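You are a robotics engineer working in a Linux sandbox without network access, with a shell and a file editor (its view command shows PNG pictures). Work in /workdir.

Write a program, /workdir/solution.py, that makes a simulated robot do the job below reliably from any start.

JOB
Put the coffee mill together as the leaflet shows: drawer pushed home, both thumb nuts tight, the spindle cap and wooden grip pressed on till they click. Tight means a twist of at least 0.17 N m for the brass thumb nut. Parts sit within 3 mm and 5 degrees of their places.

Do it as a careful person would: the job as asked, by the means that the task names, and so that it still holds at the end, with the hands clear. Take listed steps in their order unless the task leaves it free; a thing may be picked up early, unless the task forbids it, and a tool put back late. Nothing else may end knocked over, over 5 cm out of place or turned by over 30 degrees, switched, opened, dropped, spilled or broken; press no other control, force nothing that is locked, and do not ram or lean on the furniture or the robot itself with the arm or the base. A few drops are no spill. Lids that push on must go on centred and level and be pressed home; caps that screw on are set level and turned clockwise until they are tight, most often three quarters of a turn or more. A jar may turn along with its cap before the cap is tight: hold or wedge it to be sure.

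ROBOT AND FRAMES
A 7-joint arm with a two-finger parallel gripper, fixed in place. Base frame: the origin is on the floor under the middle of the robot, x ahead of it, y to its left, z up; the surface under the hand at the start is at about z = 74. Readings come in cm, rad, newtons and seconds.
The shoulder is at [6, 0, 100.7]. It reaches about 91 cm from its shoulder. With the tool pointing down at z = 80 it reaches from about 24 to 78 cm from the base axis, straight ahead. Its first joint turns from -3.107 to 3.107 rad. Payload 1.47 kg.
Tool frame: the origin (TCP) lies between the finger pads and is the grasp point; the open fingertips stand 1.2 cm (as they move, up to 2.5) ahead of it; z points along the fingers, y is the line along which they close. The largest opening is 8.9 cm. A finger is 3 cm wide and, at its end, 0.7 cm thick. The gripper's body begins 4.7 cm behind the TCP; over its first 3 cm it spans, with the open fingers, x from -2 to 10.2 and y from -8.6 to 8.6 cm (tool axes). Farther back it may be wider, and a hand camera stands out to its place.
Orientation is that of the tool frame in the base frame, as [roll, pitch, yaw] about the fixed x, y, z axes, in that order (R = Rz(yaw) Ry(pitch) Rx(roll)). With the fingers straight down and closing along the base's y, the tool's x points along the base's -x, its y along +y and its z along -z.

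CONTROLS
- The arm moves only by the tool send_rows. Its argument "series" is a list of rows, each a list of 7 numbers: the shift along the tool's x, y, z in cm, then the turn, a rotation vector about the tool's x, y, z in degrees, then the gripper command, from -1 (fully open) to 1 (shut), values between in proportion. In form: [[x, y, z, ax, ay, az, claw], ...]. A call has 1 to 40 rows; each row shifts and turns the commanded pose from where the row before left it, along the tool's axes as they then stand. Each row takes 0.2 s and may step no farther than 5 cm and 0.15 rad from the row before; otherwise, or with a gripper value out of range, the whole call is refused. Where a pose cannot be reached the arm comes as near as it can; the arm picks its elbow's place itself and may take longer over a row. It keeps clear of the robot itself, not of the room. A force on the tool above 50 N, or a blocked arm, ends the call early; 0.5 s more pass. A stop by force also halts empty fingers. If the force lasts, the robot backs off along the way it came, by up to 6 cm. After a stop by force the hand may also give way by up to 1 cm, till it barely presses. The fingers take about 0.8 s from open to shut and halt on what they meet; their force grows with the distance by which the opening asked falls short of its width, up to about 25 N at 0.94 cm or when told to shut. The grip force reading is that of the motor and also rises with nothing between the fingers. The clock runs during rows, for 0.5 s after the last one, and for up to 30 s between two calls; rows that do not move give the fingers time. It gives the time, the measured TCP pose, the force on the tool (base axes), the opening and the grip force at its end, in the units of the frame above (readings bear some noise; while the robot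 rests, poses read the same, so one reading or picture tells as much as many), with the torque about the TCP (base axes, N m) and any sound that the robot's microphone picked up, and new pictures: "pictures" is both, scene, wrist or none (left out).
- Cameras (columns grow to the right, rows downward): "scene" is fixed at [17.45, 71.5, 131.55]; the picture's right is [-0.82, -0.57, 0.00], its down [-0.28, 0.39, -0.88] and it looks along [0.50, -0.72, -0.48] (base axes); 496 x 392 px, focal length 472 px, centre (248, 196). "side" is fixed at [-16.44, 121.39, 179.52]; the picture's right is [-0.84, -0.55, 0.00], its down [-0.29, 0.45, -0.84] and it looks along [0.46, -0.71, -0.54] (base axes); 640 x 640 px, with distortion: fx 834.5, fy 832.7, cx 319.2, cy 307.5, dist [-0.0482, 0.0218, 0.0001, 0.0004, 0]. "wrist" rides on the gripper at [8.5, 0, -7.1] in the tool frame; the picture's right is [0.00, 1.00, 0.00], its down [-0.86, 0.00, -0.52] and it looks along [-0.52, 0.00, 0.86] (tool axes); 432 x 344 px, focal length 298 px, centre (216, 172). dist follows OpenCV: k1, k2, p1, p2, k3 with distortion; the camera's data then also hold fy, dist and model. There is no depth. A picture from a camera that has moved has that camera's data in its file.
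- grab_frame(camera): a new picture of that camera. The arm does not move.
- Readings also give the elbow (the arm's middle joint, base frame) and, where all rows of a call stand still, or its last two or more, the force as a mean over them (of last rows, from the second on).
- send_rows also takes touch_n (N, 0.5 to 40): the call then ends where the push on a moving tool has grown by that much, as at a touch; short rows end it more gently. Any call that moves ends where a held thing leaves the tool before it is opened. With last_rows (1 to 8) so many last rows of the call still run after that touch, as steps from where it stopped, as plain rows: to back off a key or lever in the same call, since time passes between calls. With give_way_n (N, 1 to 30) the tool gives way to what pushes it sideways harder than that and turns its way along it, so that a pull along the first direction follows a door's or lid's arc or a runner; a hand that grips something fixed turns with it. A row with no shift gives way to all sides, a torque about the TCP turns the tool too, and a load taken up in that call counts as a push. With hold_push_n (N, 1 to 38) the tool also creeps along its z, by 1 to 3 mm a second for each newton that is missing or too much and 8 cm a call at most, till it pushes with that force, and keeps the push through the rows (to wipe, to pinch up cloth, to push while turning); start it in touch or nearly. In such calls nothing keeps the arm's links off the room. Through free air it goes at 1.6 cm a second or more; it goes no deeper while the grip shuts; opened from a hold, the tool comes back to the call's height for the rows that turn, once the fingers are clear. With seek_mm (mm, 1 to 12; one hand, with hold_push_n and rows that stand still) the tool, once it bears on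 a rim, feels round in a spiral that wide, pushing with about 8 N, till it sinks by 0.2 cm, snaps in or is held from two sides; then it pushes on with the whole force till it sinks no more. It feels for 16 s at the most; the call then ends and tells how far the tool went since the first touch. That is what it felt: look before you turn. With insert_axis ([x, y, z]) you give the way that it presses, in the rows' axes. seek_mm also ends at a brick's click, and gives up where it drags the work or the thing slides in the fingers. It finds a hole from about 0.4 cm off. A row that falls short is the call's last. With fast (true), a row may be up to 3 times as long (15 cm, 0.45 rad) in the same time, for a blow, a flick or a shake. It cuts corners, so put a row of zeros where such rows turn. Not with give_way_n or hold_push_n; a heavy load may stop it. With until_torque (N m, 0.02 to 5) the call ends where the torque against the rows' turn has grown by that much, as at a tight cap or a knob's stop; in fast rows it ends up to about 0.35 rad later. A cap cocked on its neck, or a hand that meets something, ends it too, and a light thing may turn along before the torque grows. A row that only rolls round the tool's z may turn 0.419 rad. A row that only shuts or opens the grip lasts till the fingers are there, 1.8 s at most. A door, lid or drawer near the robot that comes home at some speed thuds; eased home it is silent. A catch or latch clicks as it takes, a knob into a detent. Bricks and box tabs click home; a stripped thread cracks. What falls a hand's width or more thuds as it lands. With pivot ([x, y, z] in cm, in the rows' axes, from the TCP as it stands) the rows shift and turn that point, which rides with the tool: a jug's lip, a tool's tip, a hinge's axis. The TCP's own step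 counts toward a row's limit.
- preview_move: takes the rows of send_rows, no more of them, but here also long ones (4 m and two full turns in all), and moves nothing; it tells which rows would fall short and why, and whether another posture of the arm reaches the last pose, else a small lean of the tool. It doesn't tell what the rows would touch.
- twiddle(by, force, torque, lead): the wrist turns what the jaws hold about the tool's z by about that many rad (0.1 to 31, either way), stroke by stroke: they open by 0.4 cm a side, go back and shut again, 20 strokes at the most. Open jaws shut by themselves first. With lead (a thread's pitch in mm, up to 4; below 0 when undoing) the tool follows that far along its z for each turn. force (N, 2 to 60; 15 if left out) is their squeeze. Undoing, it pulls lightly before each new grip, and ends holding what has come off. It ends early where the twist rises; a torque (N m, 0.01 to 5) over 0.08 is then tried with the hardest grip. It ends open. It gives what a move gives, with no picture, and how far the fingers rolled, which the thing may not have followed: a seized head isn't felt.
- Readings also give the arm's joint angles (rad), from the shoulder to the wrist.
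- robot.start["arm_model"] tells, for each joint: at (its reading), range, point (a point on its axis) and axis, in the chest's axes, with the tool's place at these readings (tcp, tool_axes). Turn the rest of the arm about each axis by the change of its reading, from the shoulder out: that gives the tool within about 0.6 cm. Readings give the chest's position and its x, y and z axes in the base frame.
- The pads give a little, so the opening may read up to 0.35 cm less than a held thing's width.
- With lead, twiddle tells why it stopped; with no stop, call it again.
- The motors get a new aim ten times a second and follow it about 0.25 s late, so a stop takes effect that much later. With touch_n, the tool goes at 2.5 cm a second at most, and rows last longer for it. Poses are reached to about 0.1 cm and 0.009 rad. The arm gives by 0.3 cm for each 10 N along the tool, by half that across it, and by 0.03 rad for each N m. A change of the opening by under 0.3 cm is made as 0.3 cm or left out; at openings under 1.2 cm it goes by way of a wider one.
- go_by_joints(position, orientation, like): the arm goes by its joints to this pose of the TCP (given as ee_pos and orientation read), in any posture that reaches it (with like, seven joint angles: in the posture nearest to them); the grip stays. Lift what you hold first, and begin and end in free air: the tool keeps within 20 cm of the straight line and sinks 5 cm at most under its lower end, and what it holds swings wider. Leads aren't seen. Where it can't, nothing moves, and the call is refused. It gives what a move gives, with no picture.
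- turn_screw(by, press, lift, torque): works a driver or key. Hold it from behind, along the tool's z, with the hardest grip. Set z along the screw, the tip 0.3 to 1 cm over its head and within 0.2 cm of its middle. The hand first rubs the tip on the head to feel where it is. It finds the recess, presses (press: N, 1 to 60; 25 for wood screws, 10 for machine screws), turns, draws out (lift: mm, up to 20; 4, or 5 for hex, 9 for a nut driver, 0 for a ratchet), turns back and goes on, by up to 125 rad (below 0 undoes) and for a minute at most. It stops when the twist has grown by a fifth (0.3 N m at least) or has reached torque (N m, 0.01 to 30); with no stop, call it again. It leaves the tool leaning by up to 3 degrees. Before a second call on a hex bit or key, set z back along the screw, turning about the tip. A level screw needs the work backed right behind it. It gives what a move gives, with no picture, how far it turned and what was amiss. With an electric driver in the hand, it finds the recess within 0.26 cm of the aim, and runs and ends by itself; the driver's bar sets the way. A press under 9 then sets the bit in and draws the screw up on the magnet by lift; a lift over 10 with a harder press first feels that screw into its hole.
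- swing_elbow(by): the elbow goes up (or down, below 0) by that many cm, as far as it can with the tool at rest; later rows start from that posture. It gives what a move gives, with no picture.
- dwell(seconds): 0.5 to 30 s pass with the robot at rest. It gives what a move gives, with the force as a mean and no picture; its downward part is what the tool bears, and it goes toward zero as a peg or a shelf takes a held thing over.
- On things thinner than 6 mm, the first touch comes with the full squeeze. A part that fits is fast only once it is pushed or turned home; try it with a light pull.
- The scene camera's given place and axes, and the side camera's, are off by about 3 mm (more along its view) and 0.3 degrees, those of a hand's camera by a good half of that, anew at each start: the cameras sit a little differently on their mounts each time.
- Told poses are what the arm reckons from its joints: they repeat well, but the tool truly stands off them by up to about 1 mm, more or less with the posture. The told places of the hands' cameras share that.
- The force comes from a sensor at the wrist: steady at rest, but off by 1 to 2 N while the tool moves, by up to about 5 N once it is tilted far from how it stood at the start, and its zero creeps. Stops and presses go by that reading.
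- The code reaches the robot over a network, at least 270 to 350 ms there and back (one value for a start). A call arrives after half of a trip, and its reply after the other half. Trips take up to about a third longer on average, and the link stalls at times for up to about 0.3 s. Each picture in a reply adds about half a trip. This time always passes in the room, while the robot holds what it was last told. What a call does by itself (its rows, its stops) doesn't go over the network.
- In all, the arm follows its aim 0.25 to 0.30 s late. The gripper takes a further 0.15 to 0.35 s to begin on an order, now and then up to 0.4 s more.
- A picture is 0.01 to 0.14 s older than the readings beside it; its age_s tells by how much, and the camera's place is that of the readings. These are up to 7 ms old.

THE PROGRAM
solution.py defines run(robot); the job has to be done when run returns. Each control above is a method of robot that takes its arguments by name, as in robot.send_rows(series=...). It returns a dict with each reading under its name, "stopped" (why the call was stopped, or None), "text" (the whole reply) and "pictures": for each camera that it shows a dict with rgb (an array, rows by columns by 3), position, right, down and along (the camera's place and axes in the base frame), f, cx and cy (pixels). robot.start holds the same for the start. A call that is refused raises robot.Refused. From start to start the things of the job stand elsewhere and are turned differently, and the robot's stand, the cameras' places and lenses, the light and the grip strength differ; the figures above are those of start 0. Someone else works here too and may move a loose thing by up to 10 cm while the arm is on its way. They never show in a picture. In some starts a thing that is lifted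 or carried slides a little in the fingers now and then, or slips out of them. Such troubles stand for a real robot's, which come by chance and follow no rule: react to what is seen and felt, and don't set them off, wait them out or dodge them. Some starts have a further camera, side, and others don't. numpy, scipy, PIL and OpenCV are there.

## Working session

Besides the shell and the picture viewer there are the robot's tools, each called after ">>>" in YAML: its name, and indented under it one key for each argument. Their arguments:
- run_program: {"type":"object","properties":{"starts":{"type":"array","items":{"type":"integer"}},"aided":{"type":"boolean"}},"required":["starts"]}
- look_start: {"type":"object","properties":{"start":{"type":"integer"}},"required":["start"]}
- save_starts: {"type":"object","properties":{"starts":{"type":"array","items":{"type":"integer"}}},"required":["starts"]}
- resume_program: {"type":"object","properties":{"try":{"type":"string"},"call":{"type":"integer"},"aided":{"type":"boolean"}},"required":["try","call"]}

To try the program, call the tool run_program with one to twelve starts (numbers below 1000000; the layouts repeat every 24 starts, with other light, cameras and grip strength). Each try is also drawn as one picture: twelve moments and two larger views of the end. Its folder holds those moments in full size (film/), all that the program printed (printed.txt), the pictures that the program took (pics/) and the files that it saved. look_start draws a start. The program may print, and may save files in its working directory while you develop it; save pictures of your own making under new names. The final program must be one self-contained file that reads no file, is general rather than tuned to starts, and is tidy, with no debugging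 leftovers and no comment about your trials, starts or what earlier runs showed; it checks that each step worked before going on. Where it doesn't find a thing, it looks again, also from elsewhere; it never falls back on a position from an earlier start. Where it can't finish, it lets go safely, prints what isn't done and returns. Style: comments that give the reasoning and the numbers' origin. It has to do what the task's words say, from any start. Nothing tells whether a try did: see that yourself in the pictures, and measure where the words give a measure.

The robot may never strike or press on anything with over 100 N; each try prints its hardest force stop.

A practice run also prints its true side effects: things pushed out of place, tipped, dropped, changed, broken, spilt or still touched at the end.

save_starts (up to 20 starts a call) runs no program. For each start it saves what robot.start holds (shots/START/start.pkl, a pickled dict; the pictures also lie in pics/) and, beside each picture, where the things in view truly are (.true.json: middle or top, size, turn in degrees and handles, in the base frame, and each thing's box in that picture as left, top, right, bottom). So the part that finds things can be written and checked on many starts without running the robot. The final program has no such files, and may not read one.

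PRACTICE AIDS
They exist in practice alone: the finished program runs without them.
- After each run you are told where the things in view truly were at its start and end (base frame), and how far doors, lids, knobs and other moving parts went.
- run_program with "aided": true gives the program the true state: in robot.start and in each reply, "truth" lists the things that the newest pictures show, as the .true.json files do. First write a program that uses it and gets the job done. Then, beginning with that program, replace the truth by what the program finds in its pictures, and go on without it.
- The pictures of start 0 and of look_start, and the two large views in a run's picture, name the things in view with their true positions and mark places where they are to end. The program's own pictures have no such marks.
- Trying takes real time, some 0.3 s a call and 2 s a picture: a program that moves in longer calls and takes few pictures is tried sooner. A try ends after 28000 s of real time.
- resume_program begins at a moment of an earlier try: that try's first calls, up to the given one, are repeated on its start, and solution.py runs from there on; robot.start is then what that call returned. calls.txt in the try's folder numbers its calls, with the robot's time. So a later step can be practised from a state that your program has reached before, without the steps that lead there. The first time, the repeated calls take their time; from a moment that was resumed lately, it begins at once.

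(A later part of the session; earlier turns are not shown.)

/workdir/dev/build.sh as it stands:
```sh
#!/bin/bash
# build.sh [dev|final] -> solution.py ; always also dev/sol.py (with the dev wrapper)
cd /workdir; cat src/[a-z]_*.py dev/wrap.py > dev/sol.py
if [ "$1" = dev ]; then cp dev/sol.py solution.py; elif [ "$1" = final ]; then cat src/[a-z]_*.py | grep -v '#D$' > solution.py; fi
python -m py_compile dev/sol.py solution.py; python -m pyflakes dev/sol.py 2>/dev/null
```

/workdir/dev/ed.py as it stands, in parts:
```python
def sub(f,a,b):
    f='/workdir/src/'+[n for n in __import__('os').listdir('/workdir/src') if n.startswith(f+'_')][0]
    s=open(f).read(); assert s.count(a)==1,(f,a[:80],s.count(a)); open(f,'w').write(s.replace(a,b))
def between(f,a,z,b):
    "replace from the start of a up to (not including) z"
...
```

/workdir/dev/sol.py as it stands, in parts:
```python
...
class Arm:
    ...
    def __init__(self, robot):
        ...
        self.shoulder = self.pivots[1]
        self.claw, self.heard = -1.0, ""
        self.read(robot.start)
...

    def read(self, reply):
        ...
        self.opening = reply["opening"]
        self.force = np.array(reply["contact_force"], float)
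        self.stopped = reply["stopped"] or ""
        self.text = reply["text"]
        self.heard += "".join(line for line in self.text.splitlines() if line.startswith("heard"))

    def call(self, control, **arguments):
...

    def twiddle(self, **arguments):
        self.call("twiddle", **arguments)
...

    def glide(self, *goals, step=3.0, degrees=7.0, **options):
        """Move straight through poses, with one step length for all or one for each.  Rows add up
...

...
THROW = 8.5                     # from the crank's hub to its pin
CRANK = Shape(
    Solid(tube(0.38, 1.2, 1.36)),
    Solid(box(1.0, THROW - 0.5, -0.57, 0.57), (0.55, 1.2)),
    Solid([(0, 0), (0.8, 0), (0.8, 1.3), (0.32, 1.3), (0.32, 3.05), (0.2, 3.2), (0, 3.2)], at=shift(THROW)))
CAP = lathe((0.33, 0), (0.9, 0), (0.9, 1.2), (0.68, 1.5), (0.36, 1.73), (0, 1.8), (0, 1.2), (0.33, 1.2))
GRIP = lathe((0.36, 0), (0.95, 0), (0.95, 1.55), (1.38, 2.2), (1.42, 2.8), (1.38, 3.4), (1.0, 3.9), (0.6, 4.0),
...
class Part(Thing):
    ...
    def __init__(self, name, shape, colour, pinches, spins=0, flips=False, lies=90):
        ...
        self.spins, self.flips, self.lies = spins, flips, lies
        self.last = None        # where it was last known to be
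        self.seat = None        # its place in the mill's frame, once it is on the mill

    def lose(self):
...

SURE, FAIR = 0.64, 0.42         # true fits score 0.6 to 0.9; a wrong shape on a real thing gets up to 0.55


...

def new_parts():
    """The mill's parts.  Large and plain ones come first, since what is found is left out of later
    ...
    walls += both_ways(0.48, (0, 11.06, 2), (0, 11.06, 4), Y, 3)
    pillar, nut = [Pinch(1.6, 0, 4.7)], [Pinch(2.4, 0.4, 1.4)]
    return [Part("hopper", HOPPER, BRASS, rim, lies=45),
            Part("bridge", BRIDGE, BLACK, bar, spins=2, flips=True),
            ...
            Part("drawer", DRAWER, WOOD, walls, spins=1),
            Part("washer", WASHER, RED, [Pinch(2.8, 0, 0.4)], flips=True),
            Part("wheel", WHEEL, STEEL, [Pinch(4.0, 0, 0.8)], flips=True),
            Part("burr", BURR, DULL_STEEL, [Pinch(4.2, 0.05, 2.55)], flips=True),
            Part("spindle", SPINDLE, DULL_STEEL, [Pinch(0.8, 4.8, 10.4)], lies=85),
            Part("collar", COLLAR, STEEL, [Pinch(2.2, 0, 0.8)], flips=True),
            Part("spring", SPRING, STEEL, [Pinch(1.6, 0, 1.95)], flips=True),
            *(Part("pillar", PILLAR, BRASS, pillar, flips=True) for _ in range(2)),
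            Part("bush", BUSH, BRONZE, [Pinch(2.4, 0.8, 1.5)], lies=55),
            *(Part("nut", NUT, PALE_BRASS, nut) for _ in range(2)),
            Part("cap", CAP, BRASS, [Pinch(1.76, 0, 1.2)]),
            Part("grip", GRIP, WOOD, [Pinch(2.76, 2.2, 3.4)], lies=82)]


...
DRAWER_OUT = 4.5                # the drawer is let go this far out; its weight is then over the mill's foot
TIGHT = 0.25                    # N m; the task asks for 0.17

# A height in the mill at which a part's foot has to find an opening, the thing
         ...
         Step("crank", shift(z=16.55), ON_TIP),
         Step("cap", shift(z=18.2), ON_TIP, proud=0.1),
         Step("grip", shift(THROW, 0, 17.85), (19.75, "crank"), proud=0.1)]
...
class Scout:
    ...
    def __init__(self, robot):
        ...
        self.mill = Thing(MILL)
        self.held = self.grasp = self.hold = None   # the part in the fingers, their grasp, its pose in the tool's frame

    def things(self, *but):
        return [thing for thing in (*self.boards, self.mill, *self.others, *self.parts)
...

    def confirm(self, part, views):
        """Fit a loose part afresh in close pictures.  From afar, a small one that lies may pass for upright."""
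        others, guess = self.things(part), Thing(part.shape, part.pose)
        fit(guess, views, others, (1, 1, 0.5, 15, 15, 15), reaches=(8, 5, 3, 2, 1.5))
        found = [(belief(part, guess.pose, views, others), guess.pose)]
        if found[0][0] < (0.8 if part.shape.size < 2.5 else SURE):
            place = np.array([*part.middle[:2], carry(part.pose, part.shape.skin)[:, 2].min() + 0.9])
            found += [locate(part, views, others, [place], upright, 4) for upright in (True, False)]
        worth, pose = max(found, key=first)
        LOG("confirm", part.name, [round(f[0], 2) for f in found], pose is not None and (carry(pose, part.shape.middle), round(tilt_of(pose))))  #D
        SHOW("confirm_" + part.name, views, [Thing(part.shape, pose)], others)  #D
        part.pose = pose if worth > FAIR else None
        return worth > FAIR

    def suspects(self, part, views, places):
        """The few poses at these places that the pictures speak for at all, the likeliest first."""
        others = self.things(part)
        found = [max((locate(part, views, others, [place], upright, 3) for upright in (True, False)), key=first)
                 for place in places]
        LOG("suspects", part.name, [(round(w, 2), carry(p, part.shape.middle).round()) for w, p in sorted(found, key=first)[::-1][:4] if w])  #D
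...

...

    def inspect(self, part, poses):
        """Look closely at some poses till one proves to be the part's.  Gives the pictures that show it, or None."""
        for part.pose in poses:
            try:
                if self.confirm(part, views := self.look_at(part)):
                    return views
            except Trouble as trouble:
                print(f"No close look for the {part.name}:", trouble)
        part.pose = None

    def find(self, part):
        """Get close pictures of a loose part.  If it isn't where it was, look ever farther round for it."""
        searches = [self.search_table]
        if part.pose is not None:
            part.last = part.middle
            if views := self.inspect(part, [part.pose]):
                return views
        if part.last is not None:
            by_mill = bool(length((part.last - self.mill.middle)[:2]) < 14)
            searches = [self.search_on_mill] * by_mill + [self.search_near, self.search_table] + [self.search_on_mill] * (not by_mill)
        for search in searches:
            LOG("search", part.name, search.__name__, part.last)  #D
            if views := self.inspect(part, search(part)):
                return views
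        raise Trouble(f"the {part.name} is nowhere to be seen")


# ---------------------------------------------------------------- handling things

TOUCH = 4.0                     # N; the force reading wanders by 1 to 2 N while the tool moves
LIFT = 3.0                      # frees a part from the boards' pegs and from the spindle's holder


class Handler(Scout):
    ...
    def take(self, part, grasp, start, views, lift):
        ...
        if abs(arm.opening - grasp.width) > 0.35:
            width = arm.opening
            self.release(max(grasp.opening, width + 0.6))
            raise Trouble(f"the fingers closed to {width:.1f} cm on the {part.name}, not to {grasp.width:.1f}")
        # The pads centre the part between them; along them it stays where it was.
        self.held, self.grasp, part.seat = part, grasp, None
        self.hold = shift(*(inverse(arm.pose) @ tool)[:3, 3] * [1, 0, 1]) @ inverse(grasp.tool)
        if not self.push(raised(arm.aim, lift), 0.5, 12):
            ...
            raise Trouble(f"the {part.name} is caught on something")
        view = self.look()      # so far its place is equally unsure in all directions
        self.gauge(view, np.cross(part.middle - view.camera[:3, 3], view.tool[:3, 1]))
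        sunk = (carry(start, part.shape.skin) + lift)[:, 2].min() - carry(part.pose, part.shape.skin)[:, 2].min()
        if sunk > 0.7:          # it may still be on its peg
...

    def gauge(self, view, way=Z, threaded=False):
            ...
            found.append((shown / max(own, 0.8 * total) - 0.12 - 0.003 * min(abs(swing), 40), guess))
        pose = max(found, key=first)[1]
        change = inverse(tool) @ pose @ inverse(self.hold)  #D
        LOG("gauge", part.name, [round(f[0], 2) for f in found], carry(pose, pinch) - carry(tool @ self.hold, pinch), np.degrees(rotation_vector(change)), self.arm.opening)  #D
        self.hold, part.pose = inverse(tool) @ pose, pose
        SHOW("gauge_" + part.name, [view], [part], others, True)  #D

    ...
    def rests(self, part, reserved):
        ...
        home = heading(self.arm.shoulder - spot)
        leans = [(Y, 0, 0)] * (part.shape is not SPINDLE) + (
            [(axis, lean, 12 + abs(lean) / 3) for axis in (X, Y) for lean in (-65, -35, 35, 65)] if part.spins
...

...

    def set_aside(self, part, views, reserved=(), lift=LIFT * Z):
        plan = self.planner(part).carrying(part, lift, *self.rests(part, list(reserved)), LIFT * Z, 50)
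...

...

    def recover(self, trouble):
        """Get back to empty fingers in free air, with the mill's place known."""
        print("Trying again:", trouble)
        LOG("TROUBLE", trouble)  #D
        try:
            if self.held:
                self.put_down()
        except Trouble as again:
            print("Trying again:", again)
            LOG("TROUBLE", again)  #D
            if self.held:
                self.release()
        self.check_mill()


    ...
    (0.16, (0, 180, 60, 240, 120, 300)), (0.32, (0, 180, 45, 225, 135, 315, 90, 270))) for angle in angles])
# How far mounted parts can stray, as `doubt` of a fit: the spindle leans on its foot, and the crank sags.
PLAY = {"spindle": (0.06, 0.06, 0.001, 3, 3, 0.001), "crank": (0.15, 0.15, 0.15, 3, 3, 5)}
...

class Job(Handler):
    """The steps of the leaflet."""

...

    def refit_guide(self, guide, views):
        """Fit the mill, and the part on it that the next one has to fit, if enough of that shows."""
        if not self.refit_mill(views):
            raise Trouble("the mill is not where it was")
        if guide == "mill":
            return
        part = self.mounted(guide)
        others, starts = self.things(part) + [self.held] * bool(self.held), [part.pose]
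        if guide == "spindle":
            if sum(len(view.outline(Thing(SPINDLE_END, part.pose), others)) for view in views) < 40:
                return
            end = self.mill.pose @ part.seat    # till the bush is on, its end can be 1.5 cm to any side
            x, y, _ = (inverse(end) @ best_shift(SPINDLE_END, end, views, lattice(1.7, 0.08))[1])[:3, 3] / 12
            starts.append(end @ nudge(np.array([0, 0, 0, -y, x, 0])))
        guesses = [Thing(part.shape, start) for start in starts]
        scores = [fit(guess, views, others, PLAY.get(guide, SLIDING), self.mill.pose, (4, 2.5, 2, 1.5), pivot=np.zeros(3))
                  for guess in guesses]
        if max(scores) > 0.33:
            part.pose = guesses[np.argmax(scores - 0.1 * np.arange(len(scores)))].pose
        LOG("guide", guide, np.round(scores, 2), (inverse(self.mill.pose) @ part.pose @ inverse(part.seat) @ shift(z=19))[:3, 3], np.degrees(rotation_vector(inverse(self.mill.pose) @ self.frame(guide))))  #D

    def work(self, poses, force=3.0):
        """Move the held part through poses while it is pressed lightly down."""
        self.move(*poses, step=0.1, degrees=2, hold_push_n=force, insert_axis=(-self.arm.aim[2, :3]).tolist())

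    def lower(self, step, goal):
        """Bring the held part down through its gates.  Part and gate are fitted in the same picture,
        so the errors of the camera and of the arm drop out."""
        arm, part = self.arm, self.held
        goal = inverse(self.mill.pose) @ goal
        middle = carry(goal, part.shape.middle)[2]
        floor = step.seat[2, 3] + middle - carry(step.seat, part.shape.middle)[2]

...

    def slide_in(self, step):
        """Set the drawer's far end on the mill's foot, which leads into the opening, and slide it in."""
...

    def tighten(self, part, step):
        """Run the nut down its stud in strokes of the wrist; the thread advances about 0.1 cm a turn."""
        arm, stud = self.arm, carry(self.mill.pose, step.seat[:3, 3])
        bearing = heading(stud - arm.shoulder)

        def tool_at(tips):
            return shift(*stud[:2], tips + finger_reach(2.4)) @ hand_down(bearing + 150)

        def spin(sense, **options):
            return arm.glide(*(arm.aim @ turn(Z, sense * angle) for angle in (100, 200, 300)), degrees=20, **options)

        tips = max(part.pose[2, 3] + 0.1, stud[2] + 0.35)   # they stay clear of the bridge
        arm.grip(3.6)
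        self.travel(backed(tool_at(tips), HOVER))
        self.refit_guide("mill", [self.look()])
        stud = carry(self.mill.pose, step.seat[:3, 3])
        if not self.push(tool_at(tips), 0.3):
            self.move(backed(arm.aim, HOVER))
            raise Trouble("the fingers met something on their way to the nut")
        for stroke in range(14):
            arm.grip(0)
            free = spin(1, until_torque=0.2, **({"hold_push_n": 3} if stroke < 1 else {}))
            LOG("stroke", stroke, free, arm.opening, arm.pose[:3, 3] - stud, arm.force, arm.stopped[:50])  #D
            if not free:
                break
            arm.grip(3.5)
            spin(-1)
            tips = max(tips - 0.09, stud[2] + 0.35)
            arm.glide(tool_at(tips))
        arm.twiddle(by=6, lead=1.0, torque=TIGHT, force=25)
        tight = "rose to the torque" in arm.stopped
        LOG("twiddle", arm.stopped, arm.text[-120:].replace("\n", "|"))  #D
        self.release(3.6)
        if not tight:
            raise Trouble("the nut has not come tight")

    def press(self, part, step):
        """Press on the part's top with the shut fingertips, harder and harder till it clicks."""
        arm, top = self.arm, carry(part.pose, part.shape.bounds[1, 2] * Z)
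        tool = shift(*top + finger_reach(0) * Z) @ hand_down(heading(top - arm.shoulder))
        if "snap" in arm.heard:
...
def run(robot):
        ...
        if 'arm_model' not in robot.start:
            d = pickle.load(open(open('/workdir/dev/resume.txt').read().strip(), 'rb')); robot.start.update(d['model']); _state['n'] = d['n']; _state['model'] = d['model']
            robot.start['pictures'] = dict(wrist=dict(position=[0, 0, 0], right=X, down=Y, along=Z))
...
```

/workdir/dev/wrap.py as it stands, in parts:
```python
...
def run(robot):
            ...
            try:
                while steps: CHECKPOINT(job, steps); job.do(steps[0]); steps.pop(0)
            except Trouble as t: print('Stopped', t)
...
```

```bash
cd /workdir; cat > tmp/ed1.py <<'EOF'
import sys; sys.path.insert(0,'/workdir/dev')
from ed import *
# --- arm
between('b','    def twiddle(','    def glide(','')
sub('b','''        self.force = np.array(reply["contact_force"], float)
''','''        self.force = np.array(reply["contact_force"], float)  #D
        self.twist = reply["moment"][2]
''')
sub('b','''        self.heard += "".join(line for line in self.text.splitlines() if line.startswith("heard"))
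''','''        for line in self.text.splitlines():
            if line.startswith("heard") and ("snap" in line or "pop" in line):
                self.clicked = line.rfind("snap") > line.rfind("pop")   # a push fit pops as it comes off
''')
sub('b','self.claw, self.heard = -1.0, ""','self.claw, self.clicked = -1.0, False')
# --- parts
sub('e','''        self.last = None        # where it was last known to be
''','''        self.last = None        # where it was last known to be
        self.phantoms = []      # where it seemed to be, till the fingers closed on nothing
''')
sub('g','''    pillar, nut = [Pinch(1.6, 0, 4.7)], [Pinch(2.4, 0.4, 1.4)]
    return [''','''    pillar, nut = barrel(PILLAR, 1.6, 0, 4.7), barrel(NUT, 2.4, 0.4, 1.4)
    return [''')
sub('g','def new_parts():','''def barrel(shape, width, foot, top):
    """A round part is pinched by its widest band or, if it lies in a tight spot, by its two ends."""
    middle, half = shape.middle, 0.4 * width * X
    return [Pinch(width, foot, top), Pinch(2 * middle[2], middle - half, middle + half, Z, 6)]


def new_parts():''')
for n,a in (('WASHER','2.8, 0, 0.4'),('WHEEL','4.0, 0, 0.8'),('BURR','4.2, 0.05, 2.55'),('COLLAR','2.2, 0, 0.8'),('SPRING','1.6, 0, 1.95'),('BUSH','2.4, 0.8, 1.5'),('CAP','1.76, 0, 1.2'),('GRIP','2.76, 2.2, 3.4')):
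    sub('g',f'[Pinch({a})]',f'barrel({n}, {a})')
sub('g','TIGHT = 0.25                    # N m; the task asks for 0.17\n','TIGHT = 0.17                    # N m, from the task\n')
sub('g','Step("cap", shift(z=18.2), ON_TIP, proud=0.1)','Step("cap", shift(z=18.2), ON_TIP, drop=0.4, proud=0.1)')
sub('c','''CRANK = Shape(
    Solid(tube(0.38, 1.2, 1.36)),
    Solid(box(1.0, THROW - 0.5, -0.57, 0.57), (0.55, 1.2)),
    Solid([(0, 0), (0.8, 0), (0.8, 1.3), (0.32, 1.3), (0.32, 3.05), (0.2, 3.2), (0, 3.2)], at=shift(THROW)))
''','''CRANK_END = Shape(Solid([(0, 0), (0.8, 0), (0.8, 1.3), (0.32, 1.3), (0.32, 3.05), (0.2, 3.2), (0, 3.2)], at=shift(THROW)))
CRANK = Shape(Solid(tube(0.38, 1.2, 1.36)), Solid(box(1.0, THROW - 0.5, -0.57, 0.57), (0.55, 1.2)), *CRANK_END.solids)
''')
# --- scout
between('h','    def confirm(','    def suspects(','''    def confirm(self, part, views):
        """Fit a loose part afresh in close pictures, and give the score.  From afar, a small one that lies may pass for upright."""
        others, guess = self.things(part), Thing(part.shape, part.pose)
        fit(guess, views, others, (1, 1, 0.5, 15, 15, 15), reaches=(8, 5, 3, 2, 1.5))
        found = [(belief(part, guess.pose, views, others), guess.pose)]
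        if found[0][0] < (0.8 if part.shape.size < 2.5 else SURE):
            place = np.array([*part.middle[:2], carry(part.pose, part.shape.skin)[:, 2].min() + 0.9])
            found += [locate(part, views, others, [place], upright, 4) for upright in (True, False)]
        worth, part.pose = max(found, key=first)
        LOG("confirm", part.name, [round(f[0], 2) for f in found], part.middle, round(tilt_of(part.pose)))  #D
        SHOW("confirm_" + part.name, views, [part], others)  #D
        return worth - 0.15 * sum(length(part.middle - phantom) < 1.5 for phantom in part.phantoms)

''')
between('h','    def inspect(',None,'''    def inspect(self, part, poses):
        """Look closely at poses till one is clearly the part's, and else take the best.
        Gives the pictures that show it there, or None."""
        best = FAIR, None, None
        for pose in poses:
            try:
                part.pose = pose
                worth = self.confirm(part, views := self.look_at(part))
                best = max(best, (worth, part.pose, views), key=first)
            except Trouble as trouble:
                print(f"No close look for the {part.name}:", trouble)
            part.pose = None
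            if best[0] > CLEAR:
                break
        part.pose = best[1]
        return best[2]

    def find(self, part):
        """Get close pictures of a loose part.  If it isn't where it was, look ever farther round for it."""
        if part.pose is not None:
            part.last = part.middle
            if views := self.inspect(part, [part.pose]):
                return views
        searches = [self.search_table, self.search_on_mill]
        if part.last is not None:
            searches = [self.search_near] + searches
            if length((part.last - self.mill.middle)[:2]) < 14:
                searches = searches[-1:] + searches[:-1]
        if views := self.inspect(part, (pose for search in searches for pose in search(part))):
            return views
        raise Trouble(f"the {part.name} is nowhere to be seen")
''')
sub('h','''        others = self.things(part)
        found = [max((locate''','''        others = self.things(part)
        LOG("search", part.name, part.last)  #D
        found = [max((locate''')
sub('e','''SURE, FAIR = 0.64, 0.42         # true fits score 0.6 to 0.9; a wrong shape on a real thing gets up to 0.55
''','''# True fits score 0.55 to 0.9.  Chance edges get up to 0.4, and a wrong shape on a real thing up to 0.55.
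SURE, CLEAR, FAIR = 0.64, 0.55, 0.42
''')
# --- handling
sub('i','''            width = arm.opening
            self.release(max(grasp.opening, width + 0.6))
''','''            width = arm.opening
            part.phantoms += [part.middle] * (width < 0.25)
            self.release(max(grasp.opening, width + 0.6))
''')
sub('i','''        view = self.look()      # so far its place is equally unsure in all directions
        self.gauge(view, np.cross(part.middle - view.camera[:3, 3], view.tool[:3, 1]))
''','''        view = self.look()      # so far its place is equally unsure in all directions
        self.gauge(view, np.cross(part.middle - view.camera[:3, 3], view.tool[:3, 1]))
''')
between('i','        leans = [(Y, 0, 0)]','    def set_aside(','''        leans = [(Y, 0, drop, 6 * drop) for drop in (0, 0.4, 0.8)] * (part.shape is not SPINDLE)
        if part.spins:          # it falls flat when it is let go
            leans += [(axis, lean, 0, 12 + abs(lean) / 3) for axis in (X, Y) for lean in (-65, -35, 35, 65)]
        else:
            leans += [(Y, lean, 0.1, 12) for lean in (part.lies, 90)[:1 + (part.lies < 70)]]
        poses, costs = [], []
        for axis, lean, drop, cost in leans:
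            for yaw in range(-180, 180, 20) if lean or part.spins else [0]:
                for pose in part.alike(turn(Z, home + yaw) @ turn(axis, lean) @ shift(*-part.shape.middle)):
                    poses.append(shift(*spot[:2], TABLE + drop - carry(pose, part.shape.skin)[:, 2].min()) @ pose)
                    costs.append(cost + (lean and abs(yaw) / 25))
        return np.array(poses), np.array(costs, float)

    def put_down(self, reserved=()):
        """Set the held part down on a free spot."""
        part = self.held
        grasp = Grasp(inverse(self.hold), self.grasp.width, self.grasp.opening)
        poses, costs = self.rests(part, list(reserved))
        planner = self.planner()
        for drop in (0, 0.6, 1.5):      # the fingers may reach lower than the part
            tools = raised(poses, drop * Z) @ grasp.tool
            cost, number = planner.cheapest(grasp, tools, costs + planner.awkwardness(tools), LIFT * Z)
            if np.isfinite(cost):
                break
        else:
            raise Trouble(f"there is no place to put the {part.name} down")
        LOG("put_down", part.name, carry(poses[number], part.shape.middle), round(tilt_of(poses[number])), drop, round(cost, 1))  #D
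        self.travel(raised(tools[number], (LIFT + 1) * Z))
        self.gauge(self.look())
        tool = raised(poses[number], drop * Z) @ inverse(self.hold)
        if angle_between(tool[:3, 2], self.arm.pose[:3, 2]) > 10:   # it has swung on the way; better let it topple
            tool = raised(self.arm.aim, (TABLE + drop - carry(part.pose, part.shape.skin)[:, 2].min()) * Z)
        if self.push(raised(tool, 0.7 * Z), 0.4):
            self.push(raised(tool, -0.5 * Z), 0.15)
        self.release()

''')
between('i','    def recover(',None,'''    def recover(self, trouble):
        """Get back to empty fingers in free air, with the mill's place known."""
        print("Trying again:", trouble)
        LOG("TROUBLE", trouble)  #D
        for remedy in (self.put_down, self.check_mill)[not self.held:]:
            try:
                remedy()
            except Trouble as again:
                print("Trying again:", again)
                LOG("TROUBLE", again)  #D
                if self.held:   # no free spot will do, so it is set down where it is
                    self.push(raised(self.arm.aim, (TABLE - self.arm.aim[2, 3]) * Z), 0.3)
                    self.release()
''')
EOF
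python tmp/ed1.py; grep -n "heard\|\.force" src/*.py | cut -c1-150
```

```text
src/b_arm.py:40:        self.force = np.array(reply["contact_force"], float)  #D
src/b_arm.py:45:            if line.startswith("heard") and ("snap" in line or "pop" in line):
src/i_handle.py:216:            LOG("drag", self.mill.pose[:2, 3] - goal[:2, 3], round(wrap(heading(self.mill.pose[:3, 0]) - heading(goal[:3, 0]))), "
src/j_job.py:89:                LOG("gate", gate.height, number, round(foot(gate), 2), arm.force, (inverse(self.frame(gate.guide) @ step.seat) @ part.
src/j_job.py:99:                LOG("stall?", round(foot(gate), 2), below, arm.force)  #D
src/j_job.py:104:        LOG("lowered", round(foot(gate), 2), floor, arm.force)  #D
src/j_job.py:127:            LOG("drawer", up, aside, entered, carry(inverse(self.mill.pose), self.held.pose[:3, 3]), self.arm.force)  #D
src/j_job.py:130:                LOG("drawer", carry(inverse(self.mill.pose), self.held.pose[:3, 3]), self.arm.force)  #D
src/j_job.py:147:            LOG("pushed", (inverse(tool_at(0)) @ self.arm.pose)[:3, 3], self.arm.force)  #D
src/j_job.py:173:            LOG("stroke", stroke, free, arm.opening, arm.pose[:3, 3] - stud, arm.force, arm.stopped[:50])  #D
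src/j_job.py:191:        if "snap" in arm.heard:
src/j_job.py:199:            LOG("press", force, arm.pose[:3, 3] - tool[:3, 3], arm.force, arm.heard)  #D
src/j_job.py:200:            if "snap" in arm.heard:
src/j_job.py:207:        if "snap" not in arm.heard:
src/j_job.py:254:        self.arm.heard = ""
```

```bash
cd /workdir; cat > tmp/ed2.py <<'EOF'
import sys; sys.path.insert(0,'/workdir/dev')
from ed import *
between('i','    def recover(',None,'''    def let_go(self):
        """Set the held part down: on a free spot if one will do, and else on whatever is below it."""
        try:
            self.put_down()
        except Trouble:
            if not self.held:
                raise
            self.push(raised(self.arm.aim, (TABLE - self.arm.aim[2, 3]) * Z), 0.3)
            self.release()

    def recover(self, trouble):
        """Get back to empty fingers in free air, with the mill's place known."""
        print("Trying again:", trouble)
        LOG("TROUBLE", trouble)  #D
        for remedy in [self.let_go] * bool(self.held) + [self.check_mill]:
            try:
                remedy()
            except Trouble as again:
                print("Trying again:", again)
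                LOG("TROUBLE", again)  #D
''')
sub('h','''        if views := self.inspect(part, (pose for search in searches for pose in search(part))):
            return views
''','''
        def leads():
            for search in searches:
                try:
                    yield from search(part)
                except Trouble as trouble:
                    print(f"A search for the {part.name} was given up:", trouble)

        if views := self.inspect(part, leads()):
            return views
''')
sub('i','''        pose = max(found, key=first)[1]
''','''        worth, pose = max(found, key=first)
''')
sub('i','''        self.hold, part.pose = inverse(tool) @ pose, pose
''','''        self.hold, part.pose, self.gauged = inverse(tool) @ pose, pose, worth > 0.2
''')
sub('i','''        self.travel(raised(tools[number], (LIFT + 1) * Z))
''','''        self.travel(raised(tools[number], (LIFT + (1 if self.gauged else 1.5 * part.shape.size)) * Z))
''')
sub('i','''        self.held, self.grasp, part.seat = part, grasp, None
''','''        self.held, self.grasp, self.gauged, part.seat = part, grasp, True, None
''')
sub('h','''        self.held = self.grasp = self.hold = None   # the part in the fingers, their grasp, its pose in the tool's frame
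''','''        self.held = self.grasp = self.hold = None   # the part in the fingers, their grasp, its pose in the tool's frame
        self.gauged = True                          # whether the last picture bore that pose out
''')
# ---- job
between('j','# How far mounted parts can stray','class Job(','''# How far mounted parts can stray, as `doubt` of a fit: the spindle leans on its foot, and the crank turns with it.
PLAY = {"spindle": (0.06, 0.06, 0.001, 3, 3, 0.001), "crank": (0.1, 0.1, 0.1, 1, 1.5, 5)}
SLIDING = (0.15, 0.15, 0.001, 0.001, 0.001, 0.001)
SAG = shift(z=0.09) @ turn(Y, 4)    # the crank hangs in the play of its hexagon
SEATED = 0.22                       # the task allows 0.3 cm


''')
between('j','    def refit_guide(','    def work(','''    def refit_guide(self, guide, views):
        """Fit the mill, and the part on it that the next one has to fit, if enough of them shows."""
        others = self.things() + [self.held] * bool(self.held)
        if not self.refit_mill(views) and evidence(self.mill, views, others)[1] > 600 * len(views):
            raise Trouble("the mill is not where it was")
        if guide == "mill":
            return
        part = self.mounted(guide)
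        seat, starts = self.mill.pose @ part.seat, [part.pose]
        end = {"spindle": SPINDLE_END, "crank": CRANK_END}.get(guide, part.shape)
        others.remove(part)
        if sum(len(view.outline(Thing(end, part.pose), others)) for view in views) < 40:
            return
        if guide == "spindle":          # till the bush is on, its end can be 1.5 cm to any side
            x, y, _ = (inverse(seat) @ best_shift(end, seat, views, lattice(1.7, 0.08))[1])[:3, 3] / 12
            starts.append(seat @ nudge(np.array([0, 0, 0, -y, x, 0])))
        if guide == "crank":
            starts.append(max((best_shift(CRANK, seat @ turn(Z, yaw) @ SAG, views, lattice(0.15, 0.15))
                               for yaw in np.arange(-90, 90, 1.5)), key=first)[1])
        guesses = [Thing(part.shape, start) for start in starts]
        scores = [fit(guess, views, others, PLAY.get(guide, SLIDING), self.mill.pose, (4, 2.5, 2, 1.5), pivot=np.zeros(3))
                  for guess in guesses]
        if max(scores) > 0.33:          # one picture has to speak clearly for a jump
            part.pose = guesses[np.argmax(scores - 0.1 / len(views) ** 2 * np.arange(len(scores)))].pose
        LOG("guide", guide, np.round(scores, 2), (inverse(self.mill.pose) @ part.pose @ inverse(part.seat) @ shift(z=19))[:3, 3], np.degrees(rotation_vector(inverse(self.mill.pose) @ self.frame(guide))))  #D

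    def sight_crank(self):
        """Look where the crank points.  Gives its angle from the leaflet's direction."""
        self.refit_guide("crank", self.look_at(self.mounted("crank"), 3))
        return heading((inverse(self.mill.pose) @ self.frame("crank"))[:3, 0])

''')
between('j','    def lower(','    def slide_in(','''    def circle(self, radius):
        """Free a part that hangs on an edge."""
        start = self.arm.aim
        self.work([raised(start, radius * turn(Z, angle)[:3, 0]) for angle in range(0, 720, 45)] + [start])

    def wriggle(self):
        """Twist the crank till its hexagon meets the spindle's; the two have 9 degrees of play to either side."""
        for angles in ((16, -16, 0), (28, 0)):
            self.work([turn(Z, angle, self.held.pose[:3, 3]) @ self.arm.aim for angle in angles], 4)

    def caught(self, way):
        """Whether the held part is on a pin, which stops it both along a way and against it."""
        start = self.arm.aim
        for side in (1, -1):
            free = self.push(raised(start, 0.55 * side * way))
            LOG("caught?", not free, (self.arm.pose[:3, 3] - start[:3, 3]) @ way, self.arm.force)  #D
            self.move(start, step=0.2)
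            if free:
                return False
        return True

    def lower(self, step, goal):
        """Bring the held part down through its gates to a goal in the mill's frame.  Part and gate
        are fitted in the same picture, so the errors of the camera and of the arm drop out."""
        arm, part = self.arm, self.held
        middle = carry(goal, part.shape.middle)[2]
        floor = step.seat[2, 3] + middle - carry(step.seat, part.shape.middle)[2]

        def tool_at(gate, height, peck=PECKS[0]):
            frame, aside = self.frame(gate.guide), gate.aside * step.seat[:3, 1] + (height - floor) * Z
            if gate.guide == "spindle":     # the part follows its lean, but stays level
                frame = raised(self.mill.pose, carry(frame, height * Z) - carry(self.mill.pose, height * Z))
            return shift(*peck) @ frame @ shift(*aside) @ goal @ inverse(self.hold)

        def foot(gate):
            frame = self.mill.pose if gate.guide == "spindle" else self.frame(gate.guide)
            return carry(inverse(frame), part.middle)[2] - middle + floor

        def sight(gate, known_height=False):
            view = self.look()
            self.gauge(view, np.cross(view.tool[:3, 1], Z) if known_height else Z,
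                       threaded=gate != step.gates[0] and step.gates[0].guide == "spindle")
            self.refit_guide(gate.guide, [view])
            SHOW("sight_" + part.name, [view], [part, self.mill] + [p for p in self.parts if p.seat is not None and p.name == gate.guide], self.things() + [part], True)  #D
            room = self.planner().crowding(tool_at(gate, floor + 0.4)[None, None], self.grasp.width)[0]
            if np.isinf(room) or not self.gauged:
                raise Trouble(f"the {part.name} has slid too far in the fingers")

        def through(gate, peck, circling):
            """Try a spot.  A fastener goes on only a little way, so it is felt for sideways."""
            deep = max(gate.height - 0.7, floor - 0.3)
            if self.push(tool_at(gate, gate.height + 0.4, peck), 0.4):
                self.push(tool_at(gate, deep, peck))
            if circling and foot(gate) > gate.height - 0.4:
                self.circle(0.11)
                self.push(tool_at(gate, deep, peck))
            LOG("gate", gate.height, int(circling), round(foot(gate), 2), arm.force, (inverse(self.frame(gate.guide) @ step.seat) @ part.pose)[:2, 3])  #D
            if not step.proud:
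                return foot(gate) < max(gate.height - 0.4, floor + 0.17)
            return foot(gate) < gate.height + 0.1 and self.caught(self.frame(gate.guide)[:3, 0])

        self.travel(tool_at(step.gates[0], step.gates[0].height + 2.2))
        for gate, below in zip(step.gates, [gate.height + 0.6 for gate in step.gates[1:]] + [floor]):
            for number, peck in enumerate(PECKS):
                error = foot(gate) - gate.height
                rested = number % 7 == 1 and abs(error) < 0.35
                if rested:          # resting on the gate tells how deep the part sits in the fingers
                    self.hold = inverse(arm.pose) @ raised(part.pose, -error * Z)
                if number:
                    back = 2.2 if number % 7 == 1 and gate == step.gates[0] else 0.6
                    self.move(raised(arm.aim, (back + max(0, -error)) * Z), step=0.4)
                if not number or number % 7 == 1:
                    sight(gate, rested)
                if through(gate, peck, number > 0):
                    break
            else:
                raise Trouble(f"the {part.name} does not go into its place")
            end = below - 0.35 * (below == floor)
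            if below < foot(gate) - 0.6:
                self.push(tool_at(gate, below + 0.4, peck), 0.3)
            if foot(gate) > below - 0.1:
                self.push(tool_at(gate, end, peck))
            for radius in (0.12, 0.22):
                LOG("stall?", round(foot(gate), 2), round(below, 2), arm.force)  #D
                if foot(gate) < below + 0.17:
                    break
                self.wriggle() if part.name == "crank" else self.circle(radius)
                self.push(tool_at(gate, end))
        LOG("lowered", round(foot(gate), 2), round(floor, 2), arm.force)  #D

''')
between('j','    def tighten(',None,'''    def tighten(self, part, step):
        """Run the nut down its stud in strokes of the wrist, till two of them in a row end at the torque.
        The thread advances about 0.1 cm a turn, so it takes some eight strokes."""
        arm, stud = self.arm, carry(self.mill.pose, step.seat[:3, 3])
        bearing = heading(stud - arm.shoulder) + 150

        def tool_at(tips):
            return shift(*stud[:2], tips + finger_reach(2.4)) @ hand_down(bearing)

        def spin(angle, **options):
            return arm.glide(*(arm.aim @ turn(Z, share * angle / 3) for share in (1, 2, 3)), degrees=20, **options)

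        tips = max(part.pose[2, 3] + 0.1, stud[2] + 0.35)   # they stay clear of the bridge
        arm.grip(3.6)
        self.travel(backed(tool_at(tips), HOVER))
        self.refit_guide("mill", [self.look()])
        stud, stops = carry(self.mill.pose, step.seat[:3, 3]), 0
        if not self.push(tool_at(tips), 0.3):
            self.move(backed(arm.aim, HOVER))
            raise Trouble("the fingers met something on their way to the nut")
        for stroke in range(16):
            arm.grip(0)
            # Weak fingers slip on the nut at about 0.2 N m, so after a while less is asked.
            torque, zero = TIGHT + (0.035 if stroke < 10 else 0.012), arm.twist
            spin(300, until_torque=torque, **({"hold_push_n": 3} if not stroke else {}))
            stops = stops + 1 if "torque grew" in arm.stopped or abs(arm.twist - zero) > torque else 0
            LOG("stroke", stroke, stops, arm.opening, arm.pose[:3, 3] - stud, arm.force, round(arm.twist - zero, 3))  #D
            if stops == 2:
                break
            arm.grip(3.5)
            spin(wrap(heading(arm.aim[:3, 0]) - bearing + 150) - 150)
            tips = max(tips - 0.09, stud[2] + 0.35)
            arm.glide(tool_at(tips))
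        self.release(3.6)
        if stops < 2:
            raise Trouble("the nut has not come tight")

    def press(self, part, step):
        """Press on the part's top with the shut fingertips, harder and harder till it clicks."""
        arm, top = self.arm, carry(part.pose, part.shape.bounds[1, 2] * Z)
        tool = shift(*top + finger_reach(0) * Z) @ hand_down(heading(top - arm.shoulder))
        if arm.clicked:
            return
        arm.grip(0)
        self.travel(backed(tool, 3))
        self.push(backed(tool, 0.5), 0.4)
        self.push(backed(tool, -0.8))
        for force in (8, 14, 20, 26, 32, 38):
            arm.send([[0, 0, 0, 0, 0, 0, 1]] * 12, hold_push_n=force)
            LOG("press", force, arm.pose[:3, 3] - tool[:3, 3], arm.force, arm.clicked)  #D
            if arm.clicked:
                break
        else:                   # a push fit may need 45 N; plain rows stop by themselves at 50
            arm.send([[0, 0, 0.1, 0, 0, 0, 1]] * 8)
        arm.aim = arm.pose
        self.move(backed(tool, 0.5), step=0.3)
        self.move(backed(tool, 4))
        if not arm.clicked:
            raise Trouble(f"the {part.name} has not clicked")

    def examine(self, part, step):
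        """Look at a part on the mill, from more sides if in doubt.  Gives how far short of
        its seat it is; one that is out of line counts as loose, and one not seen as lost."""
        guide, views = step.gates[-1].guide if step.gates else "mill", []
        # The smaller the part, the less a fit tells of its lean; on the spindle it leans along.
        slant = max(10 * (guide in PLAY or part.name in PLAY), 2.5 + 14 / part.shape.size)
        for count in (2, 4):
            views = self.look_at(part, count, views=views)
            self.refit_guide("spindle" if guide == "burr" else guide, views)    # the bridge will hide the spindle
            seat, others = self.frame(guide) @ step.seat, self.things(part)
            way, found = seat[:3, 2] if step.gates else -seat[:3, 1], []
            for start in (part.pose, best_shift(part.shape, seat, views, np.arange(-0.2, 9, 0.1)[:, None] * way)[1]):
                guess = Thing(part.shape, start)
                found.append((fit(guess, views, others, (0.4, 0.4, 0.4, 5, 5, 5 if part.spins else 0.001), start), guess.pose))
            worth, pose = max(found, key=first)
            error = carry(pose, part.shape.middle * Z) - carry(seat, part.shape.middle * Z)
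            short, aside = error @ way, length(np.cross(error, way))
            askew = max(angle_between(pose[:3, k], seat[:3, k]) for k in ((0, 2) if part.name == "lid" else (2,)))
            LOG("examine", part.name, [round(f[0], 2) for f in found], "short %.2f aside %.2f askew %.1f" % (short, aside, askew))  #D
            SHOW("examine_" + part.name, views, [Thing(part.shape, pose)], others)  #D
            if worth > 0.47 and aside < 0.38 + 0.6 * (part.name == "spindle") and askew < slant:
                # All but the two with play rest flat, whatever the fit's noise says.
                part.pose = pose if part.name in PLAY else raised(seat, carry(pose, part.shape.middle) - carry(seat, part.shape.middle))
                return short
        if worth < FAIR:
            part.lose()
            raise Trouble(f"the {part.name} is not to be seen in its place")
        part.pose, part.seat = pose, None
        raise Trouble(f"the {part.name} is not in line with its place")

    def mount(self, part, step):
        """Take a loose part and put it on the mill.  If no grasp does for both, it is first moved to a handier spot."""
        if step.name == "grip":
            self.sight_crank()
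        views, frame = self.find(part), self.frame("crank" if step.name == "grip" else "mill")
        seat, lift = frame @ step.seat, LIFT * Z
        error = part.middle - carry(seat, part.shape.middle)
        if length(error) < 0.15 and angle_between(part.alike(part.pose)[:, :3, 2], Z).min() < 10:
            part.seat, part.pose = step.seat, seat      # it has slid into its seat by itself
            return
        if step.gates:
            if length(error[:2]) < 1.5:                 # it hangs above its seat
                lift = max(LIFT, TABLE + step.gates[0].height + 1 - carry(part.pose, part.shape.skin)[:, 2].min()) * Z
            entry = (step.gates[0].height - step.seat[2, 3] + 2.2) * Z
            drops = sorted({0, step.drop})
            goals = np.concatenate([part.alike(raised(seat, (step.proud + drop) * Z)) for drop in drops])
            costs = np.repeat(drops, len(goals) // len(drops)) * 2
        else:
            entry, goals, costs = (DRAWER_OUT - 12) * seat[:3, 1], (seat @ shift(0, -DRAWER_OUT))[None], 0
        planner = Planner(self.arm, [Thing(SPINDLE, self.mill.pose @ thing.seat) if thing.shape is SPINDLE and thing.seat is not None
                                     else thing for thing in self.things(part)])    # a leaning spindle gives way
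        plan = planner.carrying(part, lift, goals, costs, entry)
        LOG("plan", part.name, round(planner.cost, 1), plan and (round(plan[0].cost, 1), round(angle_between((plan[1] @ plan[0].tool)[:3, 2], -Z)), round(angle_between((plan[2] @ plan[0].tool)[:3, 2], -Z))))  #D
        if plan is None:
            return self.set_aside(part, views, lift=lift)
        self.arm.clicked = False
        self.take(part, *plan[:2], views, lift)
        try:
            self.lower(step, inverse(frame) @ plan[2]) if step.gates else self.slide_in(step)
        except Trouble:
            if self.held and step.gates and length(part.middle[:2] - seat[:2, 3]) < 6:     # straight up and off again
                lowest = carry(part.pose, part.shape.skin)[:, 2].min()
                self.push(raised(self.arm.aim, max(0, TABLE + step.gates[0].height + 1.5 - lowest) * Z), 0.4, 12)
            raise
        self.release()
        # From here on its pose is kept close to the seat's, whichever way round it went on.
        part.seat, part.pose = step.seat, raised(seat, part.middle - carry(seat, part.shape.middle))

    def do(self, step):
        """Carry out a step, and look that it has worked."""
        finish = {"drawer": self.push_drawer, "nut": self.tighten, "cap": self.press, "grip": self.press}.get(step.name)
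        seat = carry(self.mill.pose, step.seat[:3, 3])
        started = step.gates[0].height - step.seat[2, 3] + 0.1 if step.gates else 7
        part = min((part for part in self.parts if part.name == step.name and part.seat is None),
                   key=lambda part: 999 if part.pose is None else length(part.middle - seat))
        for _ in range(12):
            try:
                if part.seat is None:
                    self.mount(part, step)
                if part.seat is None:
                    continue
                short, fast = self.examine(part, step), False
                if finish and short < started:
                    finish(part, step)
                    short, fast = self.examine(part, step), bool(step.proud)
                if short < SEATED * (1 + fast):     # a click or the torque tells more than a picture
                    return
                part.seat = part.seat if fast or step.name == "drawer" else None
                raise Trouble(f"the {part.name} is {short:.1f} cm short of its seat")
            except Trouble as trouble:
                self.recover(trouble)
        raise Trouble(f"the {part.name} did not get into its place")

    def aim_crank(self):
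        """Pressing the cap and the grip may have turned the crank.  Lead it back with the fingers loosely round the grip."""
        def tool_at(angle):
            return self.mill.pose @ turn(Z, angle) @ shift(THROW, 0, 19.3 + finger_reach(3.1)) @ hand_down()

        for _ in range(3):
            angle = self.sight_crank()
            grip = self.mounted("grip")
            grip.pose = self.frame("crank") @ grip.seat
            if abs(angle) < 2.5:
                return
            self.arm.grip(4.8)
            self.travel(backed(tool_at(angle), HOVER))
            if self.push(tool_at(angle), 0.4):
                self.arm.grip(3.1)      # the gap to either side is worth a degree
                self.move(*map(tool_at, np.linspace(angle, -np.sign(angle), 6)), step=0.3, touch_n=10)
                grip.pose = self.mill.pose @ SAG @ grip.seat
            self.release(4.8)
        raise Trouble("the crank does not point as in the leaflet")

    def withdraw(self):
        """Leave the hand empty and well above the mill."""
        try:
            if self.held:
                self.let_go()
            self.travel(shift(self.arm.shoulder[0] + 36, 0, 110) @ hand_down())
            self.arm.grip(WIDEST)
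        except Trouble as trouble:
            print("The hand stays where it is:", trouble)


def run(robot):
    job, steps = Job(robot), list(STEPS)
    try:
        job.take_stock()
        job.bring_mill()
        while steps:
            CHECKPOINT(job, steps)  #D
            job.do(steps[0])
            steps.pop(0)
        job.aim_crank()
        print("The mill is put together.")
    except Trouble as trouble:
        print(f"Stopped: {trouble}.  Not done:", ", ".join(step.name for step in steps) or "the crank's direction")
    job.withdraw()
''')
EOF
python tmp/ed2.py; sed -i 's/                while steps: CHECKPOINT(job, steps); job.do(steps\[0\]); steps.pop(0)/&\n                job.aim_crank()/' dev/wrap.py; bash dev/build.sh; cat > tmp/t1.py <<'EOF'
import sys; sys.path.insert(0,'/workdir/dev')
from replay import *
sol._log=None
for r,n in (('033_start127',1437),):
    d=rundir(r); j,V,T=load(r,1434); v=view(d,n,j.lens); print(evidence(j.mill,[v],j.things()))
import glob
for r in ('033_start124','033_start123'):
  d=rundir(r); out=[]
  for f in sorted(glob.glob(d+'/show/*sight*.pkl')):
    j,V,T=load(r,int(f.split('/')[-1][:4])); a,b=evidence(j.mill,V,j.things()+[j.held]); out.append('%s %d %.2f'%(j.held.name,b,a/b))
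  print(out)
EOF
export OMP_NUM_THREADS=1 OPENBLAS_NUM_THREADS=1; python tmp/t1.py
```

```text
(12.56838641981652, 117.75407605538933)
['burr 3110 0.74', 'spindle 2412 0.81', 'spindle 2848 0.75', 'spring 1704 0.80', 'collar 2146 0.83', 'pillar 1719 0.82', 'pillar 1234 0.75', 'hopper 1683 0.83', 'hopper 1616 0.62', 'bridge 969 0.54', 'bridge 1452 0.56', 'bush 1243 0.80', 'bush 1651 0.84', 'nut 1243 0.79', 'nut 2321 0.68', 'lid 1655 0.71', 'lid 1900 0.69', 'lid 1924 0.68', 'lid 482 0.58', 'lid 743 0.77', 'lid 687 0.67', 'wheel 1186 0.88', 'washer 1066 0.88', 'crank 547 0.74', 'cap 901 0.87', 'grip 150 0.81', 'grip 84 0.77']
['burr 2999 0.70', 'spindle 2454 0.81', 'spindle 2876 0.73', 'spring 1660 0.82', 'collar 2285 0.83', 'pillar 1678 0.81', 'pillar 1750 0.84', 'pillar 1751 0.86', 'hopper 1927 0.72', 'hopper 2195 0.61', 'bridge 523 0.86', 'bridge 1465 0.60', 'bush 1263 0.84', 'bush 1546 0.84', 'nut 1244 0.74', 'nut 791 0.80', 'lid 1633 0.58', 'lid 1842 0.56', 'lid 630 0.67', 'lid 97 0.87', 'wheel 1188 0.86', 'washer 1218 0.85', 'crank 320 0.80', 'cap 834 0.83', 'grip 891 0.68', 'grip 1020 0.70', 'grip 1481 0.78', 'grip 1955 0.72']
```

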